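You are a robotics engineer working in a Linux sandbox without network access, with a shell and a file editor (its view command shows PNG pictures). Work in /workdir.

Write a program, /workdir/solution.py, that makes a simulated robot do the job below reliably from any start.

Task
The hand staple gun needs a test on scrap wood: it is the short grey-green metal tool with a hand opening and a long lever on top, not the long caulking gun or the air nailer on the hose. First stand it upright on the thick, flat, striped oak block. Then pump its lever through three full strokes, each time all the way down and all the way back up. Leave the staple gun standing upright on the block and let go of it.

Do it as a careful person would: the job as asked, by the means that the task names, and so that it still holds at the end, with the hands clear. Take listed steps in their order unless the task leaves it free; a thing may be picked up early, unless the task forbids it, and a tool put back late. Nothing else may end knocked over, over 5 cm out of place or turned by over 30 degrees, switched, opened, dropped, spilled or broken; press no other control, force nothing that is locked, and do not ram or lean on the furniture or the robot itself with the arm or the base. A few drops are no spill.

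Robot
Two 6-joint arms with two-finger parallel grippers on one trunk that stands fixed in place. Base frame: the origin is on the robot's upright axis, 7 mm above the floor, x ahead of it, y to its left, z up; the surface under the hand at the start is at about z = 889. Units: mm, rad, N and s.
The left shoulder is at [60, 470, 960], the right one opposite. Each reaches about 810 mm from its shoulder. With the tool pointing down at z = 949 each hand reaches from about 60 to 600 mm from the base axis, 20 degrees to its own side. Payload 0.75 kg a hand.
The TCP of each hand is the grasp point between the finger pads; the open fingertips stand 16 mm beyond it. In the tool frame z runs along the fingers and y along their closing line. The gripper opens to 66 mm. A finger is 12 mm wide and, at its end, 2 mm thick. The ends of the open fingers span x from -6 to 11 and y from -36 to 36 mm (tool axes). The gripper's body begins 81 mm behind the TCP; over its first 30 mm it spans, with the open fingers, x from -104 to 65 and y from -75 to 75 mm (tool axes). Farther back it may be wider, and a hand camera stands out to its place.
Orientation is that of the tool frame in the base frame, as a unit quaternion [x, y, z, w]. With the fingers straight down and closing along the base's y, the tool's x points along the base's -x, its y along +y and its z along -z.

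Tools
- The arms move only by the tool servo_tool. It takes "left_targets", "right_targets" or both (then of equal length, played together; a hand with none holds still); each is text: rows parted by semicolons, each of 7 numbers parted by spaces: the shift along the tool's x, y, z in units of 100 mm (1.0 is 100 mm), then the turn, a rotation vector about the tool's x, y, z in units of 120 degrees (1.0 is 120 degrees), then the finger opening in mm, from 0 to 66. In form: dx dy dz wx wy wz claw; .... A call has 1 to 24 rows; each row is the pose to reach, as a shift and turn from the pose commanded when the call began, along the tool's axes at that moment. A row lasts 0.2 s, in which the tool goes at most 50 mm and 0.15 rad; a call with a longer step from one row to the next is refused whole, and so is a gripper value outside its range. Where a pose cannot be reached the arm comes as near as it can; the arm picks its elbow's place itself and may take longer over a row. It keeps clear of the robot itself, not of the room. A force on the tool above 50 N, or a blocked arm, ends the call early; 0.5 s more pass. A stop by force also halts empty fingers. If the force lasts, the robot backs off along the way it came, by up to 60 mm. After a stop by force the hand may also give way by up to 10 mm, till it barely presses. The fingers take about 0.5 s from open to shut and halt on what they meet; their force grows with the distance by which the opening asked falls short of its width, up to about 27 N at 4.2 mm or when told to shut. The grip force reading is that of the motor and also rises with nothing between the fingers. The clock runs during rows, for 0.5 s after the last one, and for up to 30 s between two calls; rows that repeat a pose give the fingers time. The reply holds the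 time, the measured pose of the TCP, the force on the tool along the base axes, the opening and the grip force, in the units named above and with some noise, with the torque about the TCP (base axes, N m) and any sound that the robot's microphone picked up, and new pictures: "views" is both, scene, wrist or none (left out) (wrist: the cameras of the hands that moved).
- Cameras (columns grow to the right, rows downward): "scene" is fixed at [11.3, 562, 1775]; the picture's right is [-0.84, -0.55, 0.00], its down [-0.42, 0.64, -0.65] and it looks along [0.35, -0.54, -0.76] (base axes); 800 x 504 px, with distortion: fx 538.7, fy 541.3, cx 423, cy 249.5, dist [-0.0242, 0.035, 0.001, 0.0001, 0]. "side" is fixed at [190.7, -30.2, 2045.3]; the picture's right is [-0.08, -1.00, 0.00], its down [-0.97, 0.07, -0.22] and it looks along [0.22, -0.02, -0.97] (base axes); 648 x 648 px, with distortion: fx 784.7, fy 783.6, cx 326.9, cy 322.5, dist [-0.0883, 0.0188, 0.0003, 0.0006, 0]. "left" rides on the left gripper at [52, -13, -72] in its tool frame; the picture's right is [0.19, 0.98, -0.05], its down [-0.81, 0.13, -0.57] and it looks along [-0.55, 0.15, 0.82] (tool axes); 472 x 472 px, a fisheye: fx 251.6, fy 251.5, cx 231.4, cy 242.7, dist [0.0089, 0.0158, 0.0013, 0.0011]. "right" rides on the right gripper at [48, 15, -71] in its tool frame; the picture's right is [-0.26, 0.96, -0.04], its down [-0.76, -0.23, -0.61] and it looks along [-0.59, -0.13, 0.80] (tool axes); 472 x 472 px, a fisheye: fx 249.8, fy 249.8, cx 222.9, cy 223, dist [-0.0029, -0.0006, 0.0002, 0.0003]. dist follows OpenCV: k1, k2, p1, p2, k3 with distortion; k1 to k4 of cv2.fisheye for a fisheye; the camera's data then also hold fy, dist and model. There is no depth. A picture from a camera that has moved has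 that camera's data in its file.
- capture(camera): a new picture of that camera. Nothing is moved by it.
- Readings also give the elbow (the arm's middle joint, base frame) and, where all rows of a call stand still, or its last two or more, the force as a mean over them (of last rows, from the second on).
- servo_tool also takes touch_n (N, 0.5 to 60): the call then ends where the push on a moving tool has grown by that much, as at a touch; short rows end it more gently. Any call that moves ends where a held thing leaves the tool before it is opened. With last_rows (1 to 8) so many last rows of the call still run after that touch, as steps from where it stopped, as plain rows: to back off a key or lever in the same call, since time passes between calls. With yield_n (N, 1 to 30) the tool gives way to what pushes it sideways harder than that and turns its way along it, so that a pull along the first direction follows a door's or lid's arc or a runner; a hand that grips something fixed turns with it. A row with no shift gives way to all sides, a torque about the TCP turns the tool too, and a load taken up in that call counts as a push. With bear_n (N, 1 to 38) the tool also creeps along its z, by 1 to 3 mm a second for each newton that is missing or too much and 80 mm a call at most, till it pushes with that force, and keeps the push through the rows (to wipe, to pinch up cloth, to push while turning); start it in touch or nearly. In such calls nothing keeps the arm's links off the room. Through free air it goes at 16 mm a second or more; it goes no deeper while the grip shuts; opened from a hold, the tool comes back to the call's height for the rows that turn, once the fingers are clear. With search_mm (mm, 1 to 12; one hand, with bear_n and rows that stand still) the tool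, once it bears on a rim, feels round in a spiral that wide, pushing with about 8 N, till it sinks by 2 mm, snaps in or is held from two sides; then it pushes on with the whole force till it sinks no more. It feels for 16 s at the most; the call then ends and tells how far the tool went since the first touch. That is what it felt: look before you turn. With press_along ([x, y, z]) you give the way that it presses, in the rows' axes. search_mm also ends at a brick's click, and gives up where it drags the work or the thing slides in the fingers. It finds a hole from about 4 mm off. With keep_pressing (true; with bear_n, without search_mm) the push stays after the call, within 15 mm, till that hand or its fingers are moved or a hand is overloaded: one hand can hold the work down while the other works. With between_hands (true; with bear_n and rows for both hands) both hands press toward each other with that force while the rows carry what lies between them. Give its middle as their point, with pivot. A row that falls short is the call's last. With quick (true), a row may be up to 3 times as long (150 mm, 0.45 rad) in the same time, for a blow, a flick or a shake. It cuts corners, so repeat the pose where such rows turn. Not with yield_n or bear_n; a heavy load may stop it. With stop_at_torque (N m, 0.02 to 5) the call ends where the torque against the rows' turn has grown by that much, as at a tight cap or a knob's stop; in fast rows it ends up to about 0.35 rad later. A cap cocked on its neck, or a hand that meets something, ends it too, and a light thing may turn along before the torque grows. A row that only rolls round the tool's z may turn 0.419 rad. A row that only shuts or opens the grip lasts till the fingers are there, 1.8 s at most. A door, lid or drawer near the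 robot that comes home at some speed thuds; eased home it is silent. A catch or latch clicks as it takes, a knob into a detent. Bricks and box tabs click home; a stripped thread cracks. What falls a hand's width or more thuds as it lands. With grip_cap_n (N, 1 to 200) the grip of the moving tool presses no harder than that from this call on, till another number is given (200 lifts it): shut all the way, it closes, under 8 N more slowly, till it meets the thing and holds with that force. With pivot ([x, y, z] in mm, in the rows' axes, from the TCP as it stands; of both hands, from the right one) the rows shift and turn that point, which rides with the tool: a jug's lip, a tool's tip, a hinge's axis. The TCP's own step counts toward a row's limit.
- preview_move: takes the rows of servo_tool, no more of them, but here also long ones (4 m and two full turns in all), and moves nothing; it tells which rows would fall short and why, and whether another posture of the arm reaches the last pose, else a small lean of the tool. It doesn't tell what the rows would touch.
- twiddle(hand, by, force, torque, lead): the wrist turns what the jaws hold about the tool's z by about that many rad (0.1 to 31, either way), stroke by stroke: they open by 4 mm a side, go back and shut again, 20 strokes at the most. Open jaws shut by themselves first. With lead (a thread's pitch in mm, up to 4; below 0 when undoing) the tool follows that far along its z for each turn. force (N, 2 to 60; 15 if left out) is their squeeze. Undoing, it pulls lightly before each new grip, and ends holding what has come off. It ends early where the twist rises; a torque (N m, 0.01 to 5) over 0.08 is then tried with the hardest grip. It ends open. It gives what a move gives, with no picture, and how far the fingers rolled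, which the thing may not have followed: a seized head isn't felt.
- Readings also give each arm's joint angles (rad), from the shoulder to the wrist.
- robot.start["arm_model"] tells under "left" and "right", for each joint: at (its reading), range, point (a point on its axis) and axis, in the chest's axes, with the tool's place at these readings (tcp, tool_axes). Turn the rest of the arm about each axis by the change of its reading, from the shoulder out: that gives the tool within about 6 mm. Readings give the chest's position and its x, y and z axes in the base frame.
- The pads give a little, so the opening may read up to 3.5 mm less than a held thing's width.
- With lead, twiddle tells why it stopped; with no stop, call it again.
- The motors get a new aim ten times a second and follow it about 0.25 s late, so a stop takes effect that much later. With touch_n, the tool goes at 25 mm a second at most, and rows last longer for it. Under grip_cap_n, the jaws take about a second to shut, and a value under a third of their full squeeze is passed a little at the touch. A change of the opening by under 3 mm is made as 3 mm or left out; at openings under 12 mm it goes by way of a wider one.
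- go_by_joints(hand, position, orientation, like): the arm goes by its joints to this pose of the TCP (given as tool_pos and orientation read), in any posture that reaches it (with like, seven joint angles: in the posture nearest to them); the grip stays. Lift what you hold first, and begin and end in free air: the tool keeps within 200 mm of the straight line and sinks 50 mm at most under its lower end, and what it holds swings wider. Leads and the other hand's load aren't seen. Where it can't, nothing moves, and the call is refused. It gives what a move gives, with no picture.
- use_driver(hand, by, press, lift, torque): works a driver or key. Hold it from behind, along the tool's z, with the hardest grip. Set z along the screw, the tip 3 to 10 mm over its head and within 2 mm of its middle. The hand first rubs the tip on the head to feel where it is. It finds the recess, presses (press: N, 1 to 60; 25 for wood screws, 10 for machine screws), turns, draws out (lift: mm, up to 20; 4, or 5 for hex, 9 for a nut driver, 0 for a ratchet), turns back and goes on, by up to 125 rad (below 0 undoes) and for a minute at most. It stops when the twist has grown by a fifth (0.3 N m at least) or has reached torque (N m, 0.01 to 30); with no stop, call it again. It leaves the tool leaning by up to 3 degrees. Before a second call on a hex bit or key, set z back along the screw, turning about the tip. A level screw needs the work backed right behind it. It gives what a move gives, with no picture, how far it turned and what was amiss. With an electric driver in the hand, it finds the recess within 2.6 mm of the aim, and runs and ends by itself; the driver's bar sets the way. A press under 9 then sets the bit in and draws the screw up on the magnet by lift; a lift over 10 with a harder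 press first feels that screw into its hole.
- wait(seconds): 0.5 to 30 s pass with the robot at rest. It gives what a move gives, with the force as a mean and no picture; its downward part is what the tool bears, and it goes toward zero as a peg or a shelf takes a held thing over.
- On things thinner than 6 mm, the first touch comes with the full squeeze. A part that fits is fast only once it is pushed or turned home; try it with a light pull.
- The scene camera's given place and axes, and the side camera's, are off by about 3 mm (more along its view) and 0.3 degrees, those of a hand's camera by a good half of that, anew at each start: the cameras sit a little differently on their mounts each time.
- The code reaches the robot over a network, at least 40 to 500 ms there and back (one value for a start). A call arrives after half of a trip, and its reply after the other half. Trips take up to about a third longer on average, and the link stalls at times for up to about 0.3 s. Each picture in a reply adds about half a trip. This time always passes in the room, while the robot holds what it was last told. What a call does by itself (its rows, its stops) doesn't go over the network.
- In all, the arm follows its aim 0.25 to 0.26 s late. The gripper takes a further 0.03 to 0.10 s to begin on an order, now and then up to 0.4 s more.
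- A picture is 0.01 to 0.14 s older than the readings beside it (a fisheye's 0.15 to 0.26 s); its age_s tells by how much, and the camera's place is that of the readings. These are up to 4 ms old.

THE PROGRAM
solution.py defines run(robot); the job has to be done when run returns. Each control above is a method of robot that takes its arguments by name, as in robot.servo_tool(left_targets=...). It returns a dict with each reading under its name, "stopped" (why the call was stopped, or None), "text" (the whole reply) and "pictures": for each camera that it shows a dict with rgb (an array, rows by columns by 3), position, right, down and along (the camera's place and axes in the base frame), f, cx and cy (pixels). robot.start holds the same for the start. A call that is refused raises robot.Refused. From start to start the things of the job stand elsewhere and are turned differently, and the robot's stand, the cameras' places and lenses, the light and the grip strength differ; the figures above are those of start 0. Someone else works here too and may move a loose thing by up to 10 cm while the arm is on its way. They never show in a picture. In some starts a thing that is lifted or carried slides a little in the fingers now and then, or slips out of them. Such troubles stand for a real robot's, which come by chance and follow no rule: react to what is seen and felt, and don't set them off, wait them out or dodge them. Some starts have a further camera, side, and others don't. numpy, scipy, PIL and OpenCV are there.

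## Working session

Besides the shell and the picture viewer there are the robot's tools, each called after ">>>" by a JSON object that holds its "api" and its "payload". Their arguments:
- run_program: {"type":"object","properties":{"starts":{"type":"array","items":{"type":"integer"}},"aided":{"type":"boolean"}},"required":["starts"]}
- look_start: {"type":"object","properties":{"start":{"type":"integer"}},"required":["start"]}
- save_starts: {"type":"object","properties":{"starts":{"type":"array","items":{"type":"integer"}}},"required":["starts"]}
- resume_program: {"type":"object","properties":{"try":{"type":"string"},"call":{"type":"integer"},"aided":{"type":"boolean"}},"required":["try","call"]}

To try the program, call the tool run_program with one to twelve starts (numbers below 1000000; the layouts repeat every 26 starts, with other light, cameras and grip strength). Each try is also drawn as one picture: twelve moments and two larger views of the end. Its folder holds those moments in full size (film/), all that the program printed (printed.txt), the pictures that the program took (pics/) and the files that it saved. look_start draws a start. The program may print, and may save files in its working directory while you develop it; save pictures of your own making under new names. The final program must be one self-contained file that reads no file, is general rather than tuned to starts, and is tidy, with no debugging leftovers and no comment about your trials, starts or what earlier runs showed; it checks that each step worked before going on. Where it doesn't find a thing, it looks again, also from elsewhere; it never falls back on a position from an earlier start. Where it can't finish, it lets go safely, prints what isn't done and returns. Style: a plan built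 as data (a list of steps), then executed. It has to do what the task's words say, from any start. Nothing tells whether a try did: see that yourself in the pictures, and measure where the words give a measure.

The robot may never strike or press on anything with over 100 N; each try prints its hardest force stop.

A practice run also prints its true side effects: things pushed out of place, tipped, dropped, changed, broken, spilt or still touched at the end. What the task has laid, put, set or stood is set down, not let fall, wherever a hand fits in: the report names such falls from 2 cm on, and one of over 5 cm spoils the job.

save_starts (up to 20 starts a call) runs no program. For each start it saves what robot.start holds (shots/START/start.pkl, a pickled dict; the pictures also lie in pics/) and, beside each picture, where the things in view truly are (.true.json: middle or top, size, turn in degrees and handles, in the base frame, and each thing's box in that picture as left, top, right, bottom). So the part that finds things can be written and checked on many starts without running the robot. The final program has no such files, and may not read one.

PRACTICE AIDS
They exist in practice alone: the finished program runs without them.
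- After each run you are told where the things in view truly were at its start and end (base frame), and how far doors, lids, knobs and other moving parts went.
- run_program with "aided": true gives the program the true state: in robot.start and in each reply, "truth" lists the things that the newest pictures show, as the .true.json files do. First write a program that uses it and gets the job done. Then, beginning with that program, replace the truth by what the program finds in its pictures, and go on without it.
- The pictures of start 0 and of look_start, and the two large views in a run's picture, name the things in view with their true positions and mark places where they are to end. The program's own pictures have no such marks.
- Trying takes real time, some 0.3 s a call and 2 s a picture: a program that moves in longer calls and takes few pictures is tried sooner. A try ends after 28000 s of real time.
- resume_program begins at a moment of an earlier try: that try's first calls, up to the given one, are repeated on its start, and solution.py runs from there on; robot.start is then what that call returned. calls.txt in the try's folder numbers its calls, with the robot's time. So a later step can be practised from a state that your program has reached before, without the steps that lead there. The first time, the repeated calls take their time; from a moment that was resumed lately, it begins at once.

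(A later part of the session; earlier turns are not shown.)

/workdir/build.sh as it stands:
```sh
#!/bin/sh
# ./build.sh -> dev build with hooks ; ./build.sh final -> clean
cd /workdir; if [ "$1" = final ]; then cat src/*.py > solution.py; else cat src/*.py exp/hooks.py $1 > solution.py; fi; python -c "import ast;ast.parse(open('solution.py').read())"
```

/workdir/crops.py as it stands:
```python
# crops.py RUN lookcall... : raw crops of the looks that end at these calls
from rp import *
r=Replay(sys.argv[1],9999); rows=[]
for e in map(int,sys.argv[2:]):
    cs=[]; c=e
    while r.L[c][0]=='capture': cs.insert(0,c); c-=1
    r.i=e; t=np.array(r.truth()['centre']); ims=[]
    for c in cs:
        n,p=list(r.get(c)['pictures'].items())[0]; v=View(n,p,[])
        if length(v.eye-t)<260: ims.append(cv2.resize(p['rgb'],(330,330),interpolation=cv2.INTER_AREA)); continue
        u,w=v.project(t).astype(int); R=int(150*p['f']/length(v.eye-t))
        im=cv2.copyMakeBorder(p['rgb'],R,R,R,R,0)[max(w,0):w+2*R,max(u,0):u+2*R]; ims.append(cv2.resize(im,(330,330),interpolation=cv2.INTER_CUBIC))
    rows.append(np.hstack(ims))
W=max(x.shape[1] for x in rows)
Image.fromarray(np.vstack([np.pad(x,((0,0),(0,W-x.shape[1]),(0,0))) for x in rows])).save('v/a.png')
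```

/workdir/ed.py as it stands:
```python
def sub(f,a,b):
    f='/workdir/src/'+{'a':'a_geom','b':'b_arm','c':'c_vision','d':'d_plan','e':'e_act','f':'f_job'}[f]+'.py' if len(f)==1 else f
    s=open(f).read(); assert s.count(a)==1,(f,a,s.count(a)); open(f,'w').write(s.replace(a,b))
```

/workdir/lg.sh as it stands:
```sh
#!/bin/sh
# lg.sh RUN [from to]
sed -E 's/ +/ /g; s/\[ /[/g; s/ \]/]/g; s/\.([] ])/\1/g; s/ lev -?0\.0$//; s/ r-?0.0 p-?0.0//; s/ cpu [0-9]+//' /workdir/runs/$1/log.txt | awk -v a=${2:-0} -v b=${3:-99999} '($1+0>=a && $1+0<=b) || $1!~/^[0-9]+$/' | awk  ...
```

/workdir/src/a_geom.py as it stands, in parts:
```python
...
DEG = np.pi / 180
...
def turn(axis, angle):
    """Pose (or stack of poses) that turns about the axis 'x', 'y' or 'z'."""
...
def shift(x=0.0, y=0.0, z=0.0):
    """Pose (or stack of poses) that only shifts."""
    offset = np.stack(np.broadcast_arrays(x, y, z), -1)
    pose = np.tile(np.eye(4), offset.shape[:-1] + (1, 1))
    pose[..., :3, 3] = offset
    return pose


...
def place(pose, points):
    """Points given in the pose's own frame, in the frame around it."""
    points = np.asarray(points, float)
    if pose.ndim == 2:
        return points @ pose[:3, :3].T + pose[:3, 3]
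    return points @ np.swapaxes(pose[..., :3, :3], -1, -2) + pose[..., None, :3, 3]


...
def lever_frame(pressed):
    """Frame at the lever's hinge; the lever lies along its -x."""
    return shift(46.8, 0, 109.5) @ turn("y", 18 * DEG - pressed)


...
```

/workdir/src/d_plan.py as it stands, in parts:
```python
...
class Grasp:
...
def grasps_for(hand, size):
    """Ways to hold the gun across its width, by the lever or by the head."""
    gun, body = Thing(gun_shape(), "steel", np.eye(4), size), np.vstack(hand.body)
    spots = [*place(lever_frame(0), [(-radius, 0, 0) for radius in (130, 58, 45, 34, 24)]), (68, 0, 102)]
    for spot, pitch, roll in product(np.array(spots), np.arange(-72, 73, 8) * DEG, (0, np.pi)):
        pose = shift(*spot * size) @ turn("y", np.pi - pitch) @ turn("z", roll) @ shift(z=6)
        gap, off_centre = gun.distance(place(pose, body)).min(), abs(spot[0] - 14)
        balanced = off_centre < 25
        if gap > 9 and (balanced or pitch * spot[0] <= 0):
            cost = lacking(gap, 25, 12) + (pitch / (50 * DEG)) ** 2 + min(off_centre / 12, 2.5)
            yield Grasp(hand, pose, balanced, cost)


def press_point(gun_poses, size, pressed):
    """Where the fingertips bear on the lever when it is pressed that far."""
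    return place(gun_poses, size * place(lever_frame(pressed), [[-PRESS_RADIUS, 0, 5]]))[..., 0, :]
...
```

```bash
cd /workdir && cat > e1.py <<'EOF'
from ed import *
sub('d','''            yield Grasp(hand, pose, balanced, cost)
''','''            yield Grasp(hand, pose, balanced, cost)
    for pitch, roll in product((64 * DEG, 72 * DEG), (0, np.pi)):
        pose = shift(*place(lever_frame(0), (-146, 0, 0)) * size) @ turn("y", 108 * DEG) @ shift(z=70)
        yield Grasp(hand, pose @ turn("y", 72 * DEG - pitch) @ turn("z", roll), True, 8)
''')
EOF
python e1.py; time python t_plan.py 9 7 1 16 19 4
```

```text
9: 5s | L x-76 p64 l0 d230 s238/c1.8/t0 | R x-31 p75 l0 d93 s59/c2.5/t8 H147/c1.9/t0 s54/c1.1/t0 | m13 press r 54 0 c1.8
7: 5s | R x-30 p72 l0 d155 s74/c0.3/t0 H195/c0.7/t0 s115/c0.4/t0 | m26 press r 12 0 c0.3
1: 5s | L x-75 p32 l-0 d252 s107/c0.4/t0 | R x10 p-48 l0 d197 H236/c0.8/t0 s98/c0.3/t0 | m36 press r 36 0 c1.7
16: 4s | R x-30 p64 l-0 d230 s201/c0.6/t0 H148/c0.6/t0 s77/c0.3/t0 | m41 press r 24 0 c0.2
19: 4s | L x-72 p8 l-0 d207 s158/c0.7/t0 | R x11 p-24f l-0 d190 s158/c0.5/t0 H248/c0.9/t0 | m42 press r 0 0 c0.2
4: 4s | L x-71 p16 l0 d202 s161/c1.9/t5 | R x10 p-32f l-0 d198 H232/c1.3/t0 s65/c0.2/t0 | m39 press r 36 0 c1.2
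real	0m14.736s
user	0m28.148s
sys	0m0.260s
```

View /workdir/v/a.png

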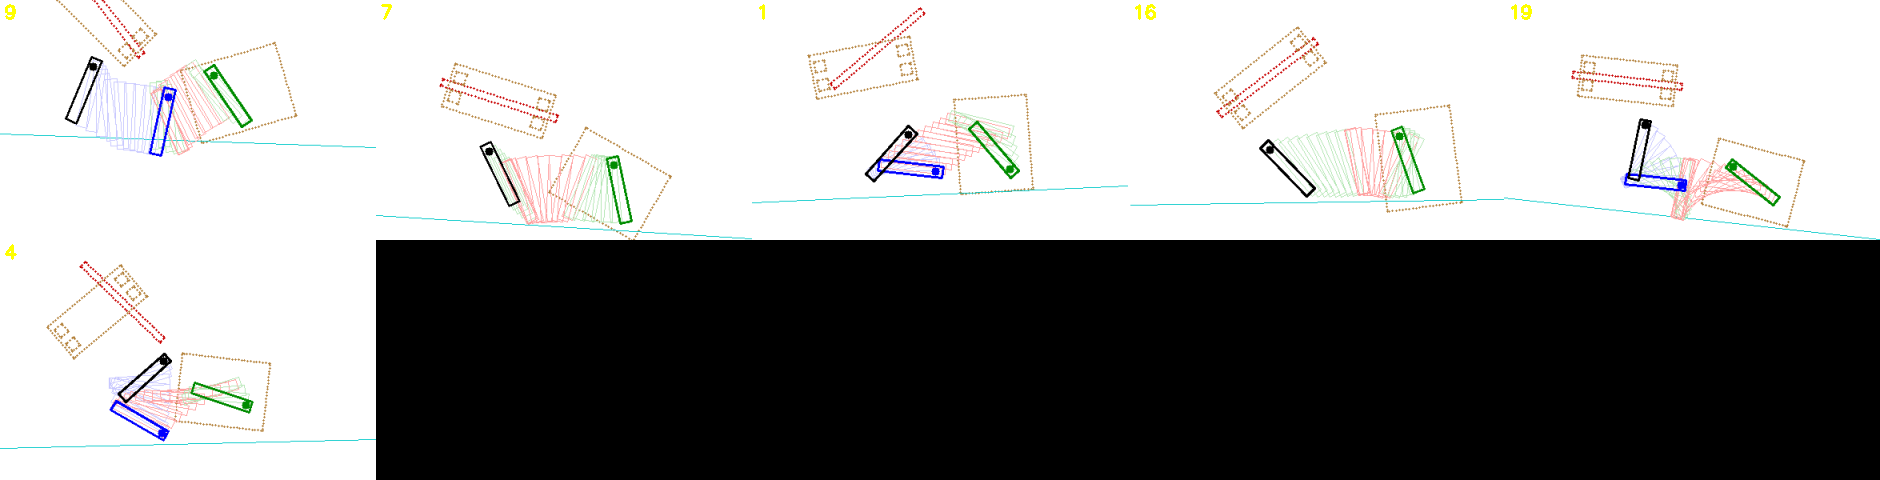

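```bash
cd /workdir && ./build.sh
```

```text
(no output)
```

>>> {"api": "run_program", "payload": {"starts": [319,328,354,399,425], "aided": true}}

```text
start 319: the program ran to its end; ended at 346 s after 292 calls; force stops 0; side effects: none; picture: runs/026_start319/film.png
truly, at the start (base frame, mm): staple gun middle [470.0, 102.0, 1026.0], turned 26.0 degrees; oak worktop offcut middle [440.0, -208.0, 985.0], turned -120.0 degrees; staple gun lever middle [444.0, 89.0, 1108.0], turned to -0.0 degrees (shut 0.0, open 24.0); caulking gun middle [626.0, 512.0, 988.0], turned 2.0 degrees; nozzle cap middle [581.0, 327.0, 994.0], turned 2.0 degrees; nailer magazine middle [640.0, -398.0, 1008.0], slid to 0.0 (shut 0.0, open 117.0); nailer magazine catch middle [678.0, -468.0, 1008.0], slid to -0.0 (shut 0.0, open 3.0); nailer safety nose middle [613.0, -253.0, 997.0], slid to -0.0 (shut 0.0, open 9.0); caulking gun trigger middle [647.0, 623.0, 985.0], turned to -0.0 degrees (shut 0.0, open 24.0); caulking gun rod middle [570.0, 757.0, 993.0], slid to 0.0 (shut 0.0, open 144.0)
truly, at the end (base frame, mm): staple gun middle [431.0, -221.0, 1067.0], turned 12.0 degrees; oak worktop offcut middle [440.0, -208.0, 985.0], turned -120.0 degrees; staple gun lever middle [402.0, -227.0, 1148.0], turned to -0.0 degrees (shut 0.0, open 24.0); nozzle cap middle [581.0, 327.0, 994.0], turned 2.0 degrees; caulking gun middle [626.0, 512.0, 988.0], turned 2.0 degrees; nailer magazine middle [640.0, -398.0, 1008.0], slid to 0.0 (shut 0.0, open 117.0)
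truly, parts that move: staple gun lever turns from 0 (shut) to 24 (open) degrees: -0 at the start, -0 to 24 on the way, -0 at the end; nailer magazine slides from 0 (shut) to 117 (open) mm: 0 at the start, 0 to 0 on the way, 0 at the end; nailer magazine catch slides from 0 (shut) to 3 (open) mm: -0 at the start, -0 to -0 on the way, -0 at the end; nailer safety nose slides from 0 (shut) to 9 (open) mm: -0 at the start, -0 to -0 on the way, -0 at the end; caulking gun trigger turns from 0 (shut) to 24 (open) degrees: -0 at the start, -0 to -0 on the way, -0 at the end; caulking gun rod slides from 0 (shut) to 144 (open) mm: 0 at the start, 0 to 0 on the way, 0 at the end; marking bench drawer slides from 0 (shut) to 341 (open) mm: 0 at the start, 0 to 0 on the way, 0 at the end; nailer trigger slides from 0 (shut) to 7 (open) mm: -0 at the start, -0 to -0 on the way, -0 at the end
64 lift_over gun does not get clear over the blo / 81 set_down gun is not in the hand / 81 set_down gun is not in the hand

start 328: the program ran to its end; ended at 240 s after 192 calls; force stops 0; side effects: none; picture: runs/026_start328/film.png
truly, at the start (base frame, mm): staple gun middle [483.0, 6.0, 1058.0], turned 44.0 degrees; oak worktop offcut middle [510.0, -358.0, 1017.0], turned 7.0 degrees; staple gun lever middle [462.0, -14.0, 1139.0], turned to -0.0 degrees (shut 0.0, open 24.0); caulking gun middle [649.0, 424.0, 1019.0], turned -1.0 degrees; caulking gun rod middle [605.0, 672.0, 1025.0], slid to 0.0 (shut 0.0, open 143.0); nozzle cap middle [595.0, 242.0, 1025.0], turned -1.0 degrees; caulking gun trigger middle [675.0, 534.0, 1016.0], turned to -0.0 degrees (shut 0.0, open 24.0); nailer safety nose middle [693.0, -335.0, 1029.0], slid to -0.0 (shut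 0.0, open 9.0); tile wedge middle [468.0, 525.0, 756.0], turned -19.0 degrees; nailer magazine middle [732.0, -477.0, 1039.0], slid to 0.0 (shut 0.0, open 117.0); brad box middle [448.0, 621.0, 764.0], turned -92.0 degrees
truly, at the end (base frame, mm): staple gun middle [502.0, -320.0, 1098.0], turned 23.0 degrees; oak worktop offcut middle [510.0, -358.0, 1017.0], turned 7.0 degrees; staple gun lever middle [476.0, -332.0, 1180.0], turned to -0.0 degrees (shut 0.0, open 24.0); caulking gun middle [649.0, 424.0, 1019.0], turned -1.0 degrees; nozzle cap middle [595.0, 242.0, 1025.0], turned -1.0 degrees
truly, parts that move: staple gun lever turns from 0 (shut) to 24 (open) degrees: -0 at the start, -0 to 24 on the way, -0 at the end; caulking gun rod slides from 0 (shut) to 143 (open) mm: 0 at the start, 0 to 0 on the way, 0 at the end; caulking gun trigger turns from 0 (shut) to 24 (open) degrees: -0 at the start, -0 to -0 on the way, -0 at the end; nailer safety nose slides from 0 (shut) to 9 (open) mm: -0 at the start, -0 to -0 on the way, -0 at the end; nailer magazine slides from 0 (shut) to 117 (open) mm: 0 at the start, 0 to 0 on the way, 0 at the end; marking bench drawer slides from 0 (shut) to 340 (open) mm: 0 at the start, 0 to 0 on the way, 0 at the end; nailer trigger slides from 0 (shut) to 7 (open) mm: -0 at the start, -0 to -0 on the way, -0 at the end; nailer magazine catch slides from 0 (shut) to 3 (open) mm: -0 at the start, -0 to -0 on the way, -0 at the end

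start 354: the program ran to its end; ended at 211 s after 209 calls; force stops 0; side effects: none; picture: runs/026_start354/film.png
truly, at the start (base frame, mm): staple gun middle [483.0, 6.0, 1058.0], turned 44.0 degrees; oak worktop offcut middle [510.0, -358.0, 1017.0], turned 7.0 degrees; staple gun lever middle [462.0, -14.0, 1139.0], turned to -0.0 degrees (shut 0.0, open 24.0); caulking gun middle [649.0, 424.0, 1019.0], turned -1.0 degrees; caulking gun rod middle [605.0, 672.0, 1025.0], slid to 0.0 (shut 0.0, open 143.0); nozzle cap middle [595.0, 242.0, 1025.0], turned -1.0 degrees; caulking gun trigger middle [675.0, 534.0, 1016.0], turned to -0.0 degrees (shut 0.0, open 24.0); nailer safety nose middle [693.0, -335.0, 1029.0], slid to -0.0 (shut 0.0, open 9.0); tile wedge middle [468.0, 525.0, 756.0], turned -19.0 degrees; nailer magazine middle [732.0, -477.0, 1039.0], slid to 0.0 (shut 0.0, open 117.0); brad box middle [448.0, 621.0, 764.0], turned -92.0 degrees
truly, at the end (base frame, mm): staple gun middle [504.0, -323.0, 1098.0], turned 21.0 degrees; oak worktop offcut middle [510.0, -358.0, 1017.0], turned 7.0 degrees; staple gun lever middle [477.0, -334.0, 1180.0], turned to -0.0 degrees (shut 0.0, open 24.0); caulking gun middle [649.0, 424.0, 1019.0], turned -1.0 degrees; nozzle cap middle [595.0, 242.0, 1025.0], turned -1.0 degrees
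truly, parts that move: staple gun lever turns from 0 (shut) to 24 (open) degrees: -0 at the start, -0 to 24 on the way, -0 at the end; caulking gun rod slides from 0 (shut) to 143 (open) mm: 0 at the start, 0 to 0 on the way, 0 at the end; caulking gun trigger turns from 0 (shut) to 24 (open) degrees: -0 at the start, -0 to -0 on the way, -0 at the end; nailer safety nose slides from 0 (shut) to 9 (open) mm: -0 at the start, -0 to -0 on the way, -0 at the end; nailer magazine slides from 0 (shut) to 117 (open) mm: 0 at the start, 0 to 0 on the way, 0 at the end; marking bench drawer slides from 0 (shut) to 340 (open) mm: 0 at the start, 0 to 0 on the way, 0 at the end; nailer trigger slides from 0 (shut) to 7 (open) mm: -0 at the start, -0 to -0 on the way, -0 at the end; nailer magazine catch slides from 0 (shut) to 3 (open) mm: -0 at the start, -0 to -0 on the way, -0 at the end

start 399: the program ran to its end; ended at 552 s after 391 calls; force stops 4, the hardest at 50 N; side effects: none; picture: runs/026_start399/film.png
truly, at the start (base frame, mm): staple gun middle [698.0, 216.0, 1037.0], turned -23.0 degrees; oak worktop offcut middle [688.0, -214.0, 995.0], turned 106.0 degrees; staple gun lever middle [671.0, 227.0, 1119.0], turned to -0.0 degrees (shut 0.0, open 24.0)
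truly, at the end (base frame, mm): staple gun middle [673.0, -159.0, 1077.0], turned 46.0 degrees; oak worktop offcut middle [688.0, -214.0, 995.0], turned 106.0 degrees; staple gun lever middle [653.0, -181.0, 1159.0], turned to -0.0 degrees (shut 0.0, open 24.0)
truly, parts that move: staple gun lever turns from 0 (shut) to 24 (open) degrees: -0 at the start, -0 to 24 on the way, -0 at the end; caulking gun trigger turns from 0 (shut) to 24 (open) degrees: -0 at the start, -0 to -0 on the way, -0 at the end; marking bench drawer slides from 0 (shut) to 343 (open) mm: 0 at the start, 0 to 0 on the way, 0 at the end; nailer safety nose slides from 0 (shut) to 9 (open) mm: -0 at the start, -0 to -0 on the way, -0 at the end; nailer magazine slides from 0 (shut) to 118 (open) mm: 0 at the start, 0 to 0 on the way, 0 at the end; nailer trigger slides from 0 (shut) to 8 (open) mm: -0 at the start, -0 to -0 on the way, -0 at the end; nailer magazine catch slides from 0 (shut) to 3 (open) mm: -0 at the start, -0 to -0 on the way, -0 at the end
82 take the right hand is held up / 114 take gun is not in the hand / 115 right 7 (right 50 N (the readings are f / 116 right 8 (right 50 N (the readings are f / 117 right 7 (right 50 N (the readings are f / 118 right 8 (right 50 N (the readings are f / 121 right arm out of reach

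start 425: the program ran to its end; ended at 354 s after 240 calls; force stops 0; side effects: none; picture: runs/026_start425/film.png
truly, at the start (base frame, mm): staple gun middle [698.0, 216.0, 1037.0], turned -23.0 degrees; oak worktop offcut middle [688.0, -214.0, 995.0], turned 106.0 degrees; staple gun lever middle [671.0, 227.0, 1119.0], turned to -0.0 degrees (shut 0.0, open 24.0)
truly, at the end (base frame, mm): staple gun middle [685.0, -190.0, 1077.0], turned 32.0 degrees; oak worktop offcut middle [688.0, -214.0, 995.0], turned 106.0 degrees; staple gun lever middle [660.0, -205.0, 1159.0], turned to -0.0 degrees (shut 0.0, open 24.0)
truly, parts that move: staple gun lever turns from 0 (shut) to 24 (open) degrees: -0 at the start, -0 to 24 on the way, -0 at the end; caulking gun trigger turns from 0 (shut) to 24 (open) degrees: -0 at the start, -0 to -0 on the way, -0 at the end; marking bench drawer slides from 0 (shut) to 343 (open) mm: 0 at the start, 0 to 0 on the way, 0 at the end; nailer safety nose slides from 0 (shut) to 9 (open) mm: -0 at the start, -0 to -0 on the way, -0 at the end; nailer magazine slides from 0 (shut) to 118 (open) mm: 0 at the start, 0 to 0 on the way, 0 at the end; nailer trigger slides from 0 (shut) to 8 (open) mm: -0 at the start, -0 to -0 on the way, -0 at the end; nailer magazine catch slides from 0 (shut) to 3 (open) mm: -0 at the start, -0 to -0 on the way, -0 at the end
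```

```bash
cd /workdir; python chk.py '026*'; cat > sg.sh <<'EOF'
#!/bin/sh
/workdir/lg.sh "$@" | sed -E 's/skew( \[[^]]*\])?//; s/did not get there: stopped in//; s/ lv-?[0-2] / /' | cut -c1-170
EOF
chmod +x sg.sh; ./sg.sh 026_start319 24 85; ./sg.sh 026_start425 62 125 | grep -v look
```

```text
026_start319 t345 peaks [24.0, 24.0, 24.0] F44 margin 25 tilt end 0 max 32 hi 62 takes 2 surveys 2 side 
026_start328 t238 peaks [24.0, 24.0, 24.0] F43 margin 26 tilt end 0 max 5 hi 57 takes 1 surveys 1  
026_start354 t210 peaks [24.0, 24.0, 24.0] F43 margin 33 tilt end 0 max 11 hi 64 takes 1 surveys 1 side 
026_start399 t550 peaks [14.4, 12.3, 24.0, 24.0, 24.0] F42 margin 16 tilt end 0 max 9 hi 63 takes 5 surveys 4 side [(83, 'staple gun', 7)]
026_start425 t352 peaks [13.2, 24.0, 24.0, 24.0] F42 margin 8 tilt end 0 max 14 hi 63 takes 2 surveys 1  
24 look [469.9 98.3 963.1] y25.4 err [-0.1 -3.7 -1.6] -0.6 sup sc0.83/34 si0.59/38 le0.85/75 ri0.81/47 blk 0.92  | T [470 102 1026] y26.0 t0
25 mv r z1107.6 e-1,0,1 d164 L2 F4,3,8 g66 
26 mv r z1107.7 d164 L2 F-1,0,6 g27 | T [471 100 1026] y25.0 t0 lev 0.1
26 STEP slide [420.1 36.9 963.1 36]
31 look [471.9 95.1 963.5] y24.4 r-1.0 p0.2 err [0.7 -3.9 -1.3] -0.6 sup sc0.75/28 si0.45/30 le0.83/60 ri0.70/37 blk 0.91  
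32 mv r z1109.8 e0,1,0 d213 L33 F24,6,1 g27 | T [442 69 1027] y32.0 t0
33 mv r z1110.2 e0,1,0 d240 L29 F22,5,-2 g27 | T [419 41 1026] y37.0 t0
33 STEP lower [395 19.5 1108.2 -146.2]
34 mv r z1109.5 e-1,1,5 d241 L12 F17,5,5 g27 | T [419 40 1026] y37.0 t0 lev 0.2
35 mv r z1108.5 e-1,1,10 d241 L3 F14,6,8 g27 | T [419 40 1026] y38.0 t0 lev 0.8
40 look [418.4 36.4 962.8] y37.3 r-0.1 p0.6 err [-0.1 -3 -1.9] -0.7 sup sc0.82/26 si0.56/35 le0.85/62 ri0.76/56 blk 0.91  
40 STEP lift_over [431 -138.7 1003.6 -23.9]
41 mv r z1167.0 e-1,-1,0 d225 L34 F-11,-2,-15 g15 | T [400 30 1045] y37.0 t12
46 look [388.7 18.5 983] y37.2 r0.3 p12.9 err [-0.1 -3.4 -2.3] 0.2 sup sc0.80/30 si0.72/39 le0.81/83 ri0.80/53 blk 0.92  | T [400 30 1045] y37.0 t13
47 mv r z1182.7 e-2,-1,-4 d220 L38 F-10,-2,-17 g15 | T [387 20 1055] y37.0 t21
52 look [368.9 2.5 996.2] y37.3 r0.2 p20.7 err [-0.4 -3.3 -2.6] 0.3 sup sc0.82/32 si0.74/35 le0.81/83 ri0.83/47 blk 0.92  | T [387 19 1056] y37.0 t21
53 mv r z1204.1 e-1,0,-3 d212 L25 F-24,-4,-19 g15 | T [373 10 1073] y38.0 t29
58 look [348.1 -11.8 1017.9] y38.0 r0.2 p28.3 err [0 -3.3 -1.8] -0.0 sup sc0.85/34 si0.79/38 le0.82/78 ri0.85/42 blk 0.92  | T [372 10 1073] y38.0 t29
59 mv r z1223.8 e-1,0,-3 d204 L26 F-24,-4,-20 g15 | T [372 10 1093] y38.0 t30
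64 look [347.1 -12.3 1037.4] y38.0 r0.1 p28.4 err [0.2 -3.6 -2.4] 0.0 sup sc0.85/38 si0.80/38 le0.81/74 ri0.83/42 blk 0.93  | T [371 10 1093] y38.0 t30
64 !! SETBACK in lift_over the staple gun does not get clear over the block
64 STEP get_clear
69 look [346.8 -12.5 1037.6] y38.1 r0.1 p28.5 err [-0.1 -3.8 -2.2] 0.1 sup sc0.86/38 si0.81/38 le0.81/74 ri0.82/42 blk 0.93  
69 STEP set_down
70 mv r z1217.8 e-2,1,-5 d201 L27 F-25,-2,-18 g15 | T [384 7 1089] y38.0 t31
70 STEP lower [411.6 25 1148.1 -146.9]
71 mv r z1201.8 e0,0,-6 d205 L25 F8,1,2 g15 | T [383 8 1073] y38.0 t32
72 mv r z1194.8 e2,1,-3 d208 L22 F15,3,6 g15 | T [386 10 1066] y38.0 t31
73 mv r z1190.8 e2,0,3 d210 L16 F16,3,8 g15 | T [393 15 1062] y38.0 t27
74 mv r z1181.4 e2,0,4 d214 L15 F13,3,7 g15 | T [403 23 1055] y38.0 t20
75 mv r z1167.3 e2,1,0 d218 L19 F15,3,5 g15 | T [414 32 1046] y38.0 t13
76 mv r z1157.3 e2,1,-1 d221 L19 F14,3,3 g15 | T [421 38 1039] y39.0 t8
77 mv r z1150.4 e1,1,-2 d223 L20 F14,2,3 g15 | T [425 40 1035] y39.0 t6
78 mv r z1144.5 e0,0,-1 d225 L20 F8,3,0 g15 | T [428 42 1032] y39.0 t3
79 mv r z1138.8 e0,-1,-1 d226 L20 F12,2,2 g15 | T [431 43 1029] y39.0 t1
80 mv r z1135.6 e0,-1,2 d227 L17 F17,3,6 g15 | T [432 45 1026] y39.0 t0
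81 mv r z1134.6 e-1,-1,7 d229 L12 F19,3,7 g15 | T [432 45 1026] y39.0 t0 lev 0.6
81 STEP set_down
81 !! SETBACK in set_down the staple gun is not in the hand
81 STEP set_down
81 !! SETBACK in set_down the staple gun is not in the hand
81 STEP let_go
82 mv r z1130.0 d230 L17 F10,1,1 g66 | T [432 45 1026] y39.0 t0
63 mv r z1156.1 e2,-5,0 d85 L8 F-26,-7,-3 g66 | T [609 1 1037] y-12.0 t0
68 mv r z1130.4 e-1,-3,14 d85 L-10 F-23,-6,5 g66 | T [610 0 1037] y-14.0 t0 lev 9.0
69 mv r z1131.2 e-2,-5,21 d85 L-16 F8,2,15 g66 | T [610 0 1037] y-14.0 t0 lev 8.7
70 mv r z1126.9 e-2,-4,22 d84 L-18 F8,0,15 g66 | T [610 1 1037] y-15.0 t0 lev 10.4
71 mv r z1119.4 e-1,-3,21 d84 L-17 F-23,-6,7 g66 | T [611 1 1037] y-15.0 t0 lev 12.9
72 mv r z1120.3 d83 L-17 F-1,0,12 g21 | T [612 11 1037] y0.0 t1 lev 13.2
72 STEP slide [609.8 -23 974.2 24]
77 mv r z1140.6 e-4,3,20 d132 L21 F24,6,7 g16 | T [618 4 1048] y7.0 t13 lev 3.6
78 mv r z1138.7 e-4,8,18 d186 L20 F19,5,2 g16 | T [602 -14 1047] y22.0 t13 lev 3.0
78 STEP lower [578.1 -39.4 1118.8 -167.7]
79 mv r z1141.4 e-3,8,13 d185 L14 F-21,2,-1 g16 | T [603 -12 1048] y22.0 t14 lev 1.5
84 mv r z1145.1 e-2,1,6 d166 L21 F-25,-2,-5 g16 | T [613 -18 1041] y24.0 t4
84 STEP lower [583 -32.3 1137.1 -136]
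85 mv r z1142.6 e-2,1,3 d167 L14 F10,2,6 g16 | T [612 -19 1040] y24.0 t3 lev 1.2
86 mv r z1140.1 e-2,0,7 d168 L11 F14,2,5 g16 | T [612 -19 1038] y24.0 t2 lev 2.7
90 STEP lift_over [697.6 -132.6 1014.5 34.3]
91 mv r z1191.4 e0,2,-8 d144 L36 F-27,-4,-18 g16 | T [609 -18 1087] y25.0 t2
96 mv r z1201.1 e0,2,-10 d137 L37 F-33,-4,-19 g16 | T [610 -18 1096] y26.0 t2
101 mv r z1196.3 e4,2,-14 d139 L39 F-19,0,-15 g15 | T [659 -74 1094] y29.0 t2
106 mv r z1203.6 e0,3,-8 d133 L33 F10,0,0 g15 | T [699 -132 1105] y32.0 t4
110 STEP set_down
110 STEP lower [670.1 -143.6 1187.3 -136.4]
111 mv r z1189.6 e1,-1,-5 d138 L30 F8,-1,2 g15 | T [696 -134 1089] y32.0 t2
112 mv r z1185.6 e1,-1,-3 d140 L28 F6,0,2 g15 | T [696 -134 1085] y32.0 t2
113 mv r z1177.5 e3,0,-5 d143 L30 F19,0,8 g15 | T [697 -133 1078] y32.0 t1 lev 0.8
114 mv r z1176.0 e4,0,0 d144 L26 F24,-3,9 g15 | T [698 -132 1078] y32.0 t1 lev 1.8
115 mv r z1175.3 e3,-1,5 d146 L20 F28,-4,12 g15 | T [698 -133 1078] y32.0 t1 lev 2.2
116 mv r z1174.0 e2,-1,10 d150 L15 F26,-4,12 g15 | T [698 -134 1077] y31.0 t1 lev 3.2
116 STEP slide [697.6 -132.6 1014.5 34.3]
120 STEP slide [681.4 -184.2 1014.5 34.3]
125 mv r z1186.7 e0,6,1 d165 L37 F27,-1,4 g15 | T [694 -173 1081] y37.0 t2 lev 1.6
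```

```bash
cd /workdir && ./sg.sh 026_start399 62 125 | grep -v look; for s in 328 354; do ./sg.sh 026_start$s 20 90 | grep -E "g[12][0-9] \|" | awk '{printf "%s %s; ", $9,$(NF-0)}'; echo; done; python rp.py 026_start319 46 > /dev/null; cp v/a.png v/b.png; python crops.py 026_start319 31 46 58
```

```text
63 STEP take R x-31 p74 [610 -3.2 969.7 -12]
64 mv l z1301.7 e1,2,3 d225 L2 F8,0,14 g66 
66 mv r z1237.0 e1,-3,-4 d99 L12 F-28,-7,-10 g66 
72 mv r z1159.3 e-4,-2,6 d88 L1 F-27,-7,-1 g66 | T [608 -3 1037] y-12.0 t1 lev 0.7
73 mv r z1157.2 e-5,-3,9 d87 L0 F-25,-4,0 g66 | T [608 -2 1037] y-12.0 t2 lev 1.4
79 mv r z1136.3 e-2,-4,23 d86 L-14 F-17,-5,7 g66 | T [609 1 1038] y-12.0 t5 lev 9.2
80 mv r z1128.1 e-1,-3,21 d85 L-16 F-21,-5,6 g66 | T [609 4 1038] y-11.0 t7 lev 12.0
81 mv r z1125.3 e-2,-1,24 d85 L-19 F-14,-3,9 g66 | T [609 5 1039] y-11.0 t8 lev 12.9
82 mv r z1120.9 e-2,2,26 d85 L-21 F6,2,16 g66 | T [609 6 1039] y-11.0 t9 lev 14.4
82 !! SETBACK in take the right hand is held up
82 STEP get_clear
83 mv r z1232.3 e8,2,-9 d91 L40 F0,0,-6 g66 | T [607 0 1037] y-10.0 t0
84 mv r z1302.4 e1,2,3 d227 L2 F9,1,14 g66 
86 mv l z1222.3 e-2,-2,2 d250 L2 F8,0,13 g66 
87 mv r z1222.0 e-3,2,2 d252 L3 F9,1,14 g66 
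91 mv l z1301.9 e-5,2,3 d227 L4 F-7,0,-14 g66 
93 mv r z1297.4 e-2,-1,-2 d229 L5 F-7,0,-15 g66 
97 STEP take R x-31 p74 [609.3 1.7 969.7 -10.5]
98 mv r z1236.3 e2,-2,-5 d98 L13 F3,1,4 g66 
104 mv r z1151.5 e1,-2,-2 d89 L10 F-30,-8,-4 g66 
110 mv r z1129.1 e0,-2,16 d88 L-11 F-6,-1,10 g66 | T [610 0 1037] y-12.0 t0 lev 7.6
111 mv r z1121.4 e-1,-2,14 d87 L-10 F16,2,15 g66 | T [610 0 1037] y-13.0 t0 lev 10.3
112 mv r z1121.3 e-2,-3,20 d87 L-11 F3,0,11 g66 | T [610 0 1037] y-13.0 t0 lev 10.2
113 mv r z1116.2 e-3,-2,21 d86 L-16 F-24,-4,6 g66 | T [611 0 1037] y-13.0 t0 lev 12.3
114 mv r z1088.0 d88 L11 F11,3,6 g0 | T [628 -14 1037] y8.0 t0
114 !! SETBACK in take the staple gun is not in the hand
114 STEP get_clear
115 !! SETBACK in drive the right arm  row 7 (right hand): the force on the tool passed its limit at 50 N (the readings are f
115 mv r z1093.6 e55,15,-146 d89 L0 F-27,-6,-7 g0 | T [634 -11 1037] y6.0 t1
116 !! SETBACK in drive the right arm  row 8 (right hand): the force on the tool passed its limit at 50 N (the readings are f
116 mv r z1093.0 e57,13,-149 d89 L0 F-20,-3,-6 g0 | T [645 -5 1037] y3.0 t0
117 !! SETBACK in drive the right arm  row 7 (right hand): the force on the tool passed its limit at 50 N (the readings are f
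117 mv r z1111.7 e55,12,-129 d86 L0 F-17,-3,-2 g0 | T [647 -1 1045] y0.0 t5
118 !! SETBACK in drive the right arm  row 8 (right hand): the force on the tool passed its limit at 50 N (the readings are f
118 mv r z1123.0 e51,6,-129 d80 L0 F-12,-2,-1 g0 | T [665 0 1047] y-2.0 t7
118 STEP get_clear
119 mv r z1305.9 e-17,-1,39 d69 L4 F32,-14,9 g0 | T [688 -5 1037] y0.0 t0
120 mv r z1304.0 d69 L6 F26,-10,6 g66 
121 !! SETBACK in drive the right arm did not get there: out of reach
121 mv r z1361.7 e447,114,63 d65 L0 F36,-4,14 g66 
123 mv r z1309.5 e-17,-11,11 d228 L-5 F9,0,14 g66 
125 mv l z1219.6 e-3,0,0 d253 L5 F9,-2,13 g66 
g27 t0; g27 t1; g27 t1; g27 t1; g27 0.7; g27 1.2; g27 t2; g27 t2; g27 t4; g27 t4; g27 t5; g27 t3; g27 t0; g27 0.5; g27 1.1; g27 t1; g27 0.5; g27 1.2; g27 t0; g27 t1; g27 0.1; g27 1.0; 
g27 t0; g27 t0; g27 t0; g27 t0; g27 t0; g27 0.6; g27 t8; g27 t9; g27 t9; g27 t9; g27 t11; g27 t10; g27 t5; g27 t1; g27 t0; g27 0.7; g27 t0; g27 t0; g27 0.6; 
```

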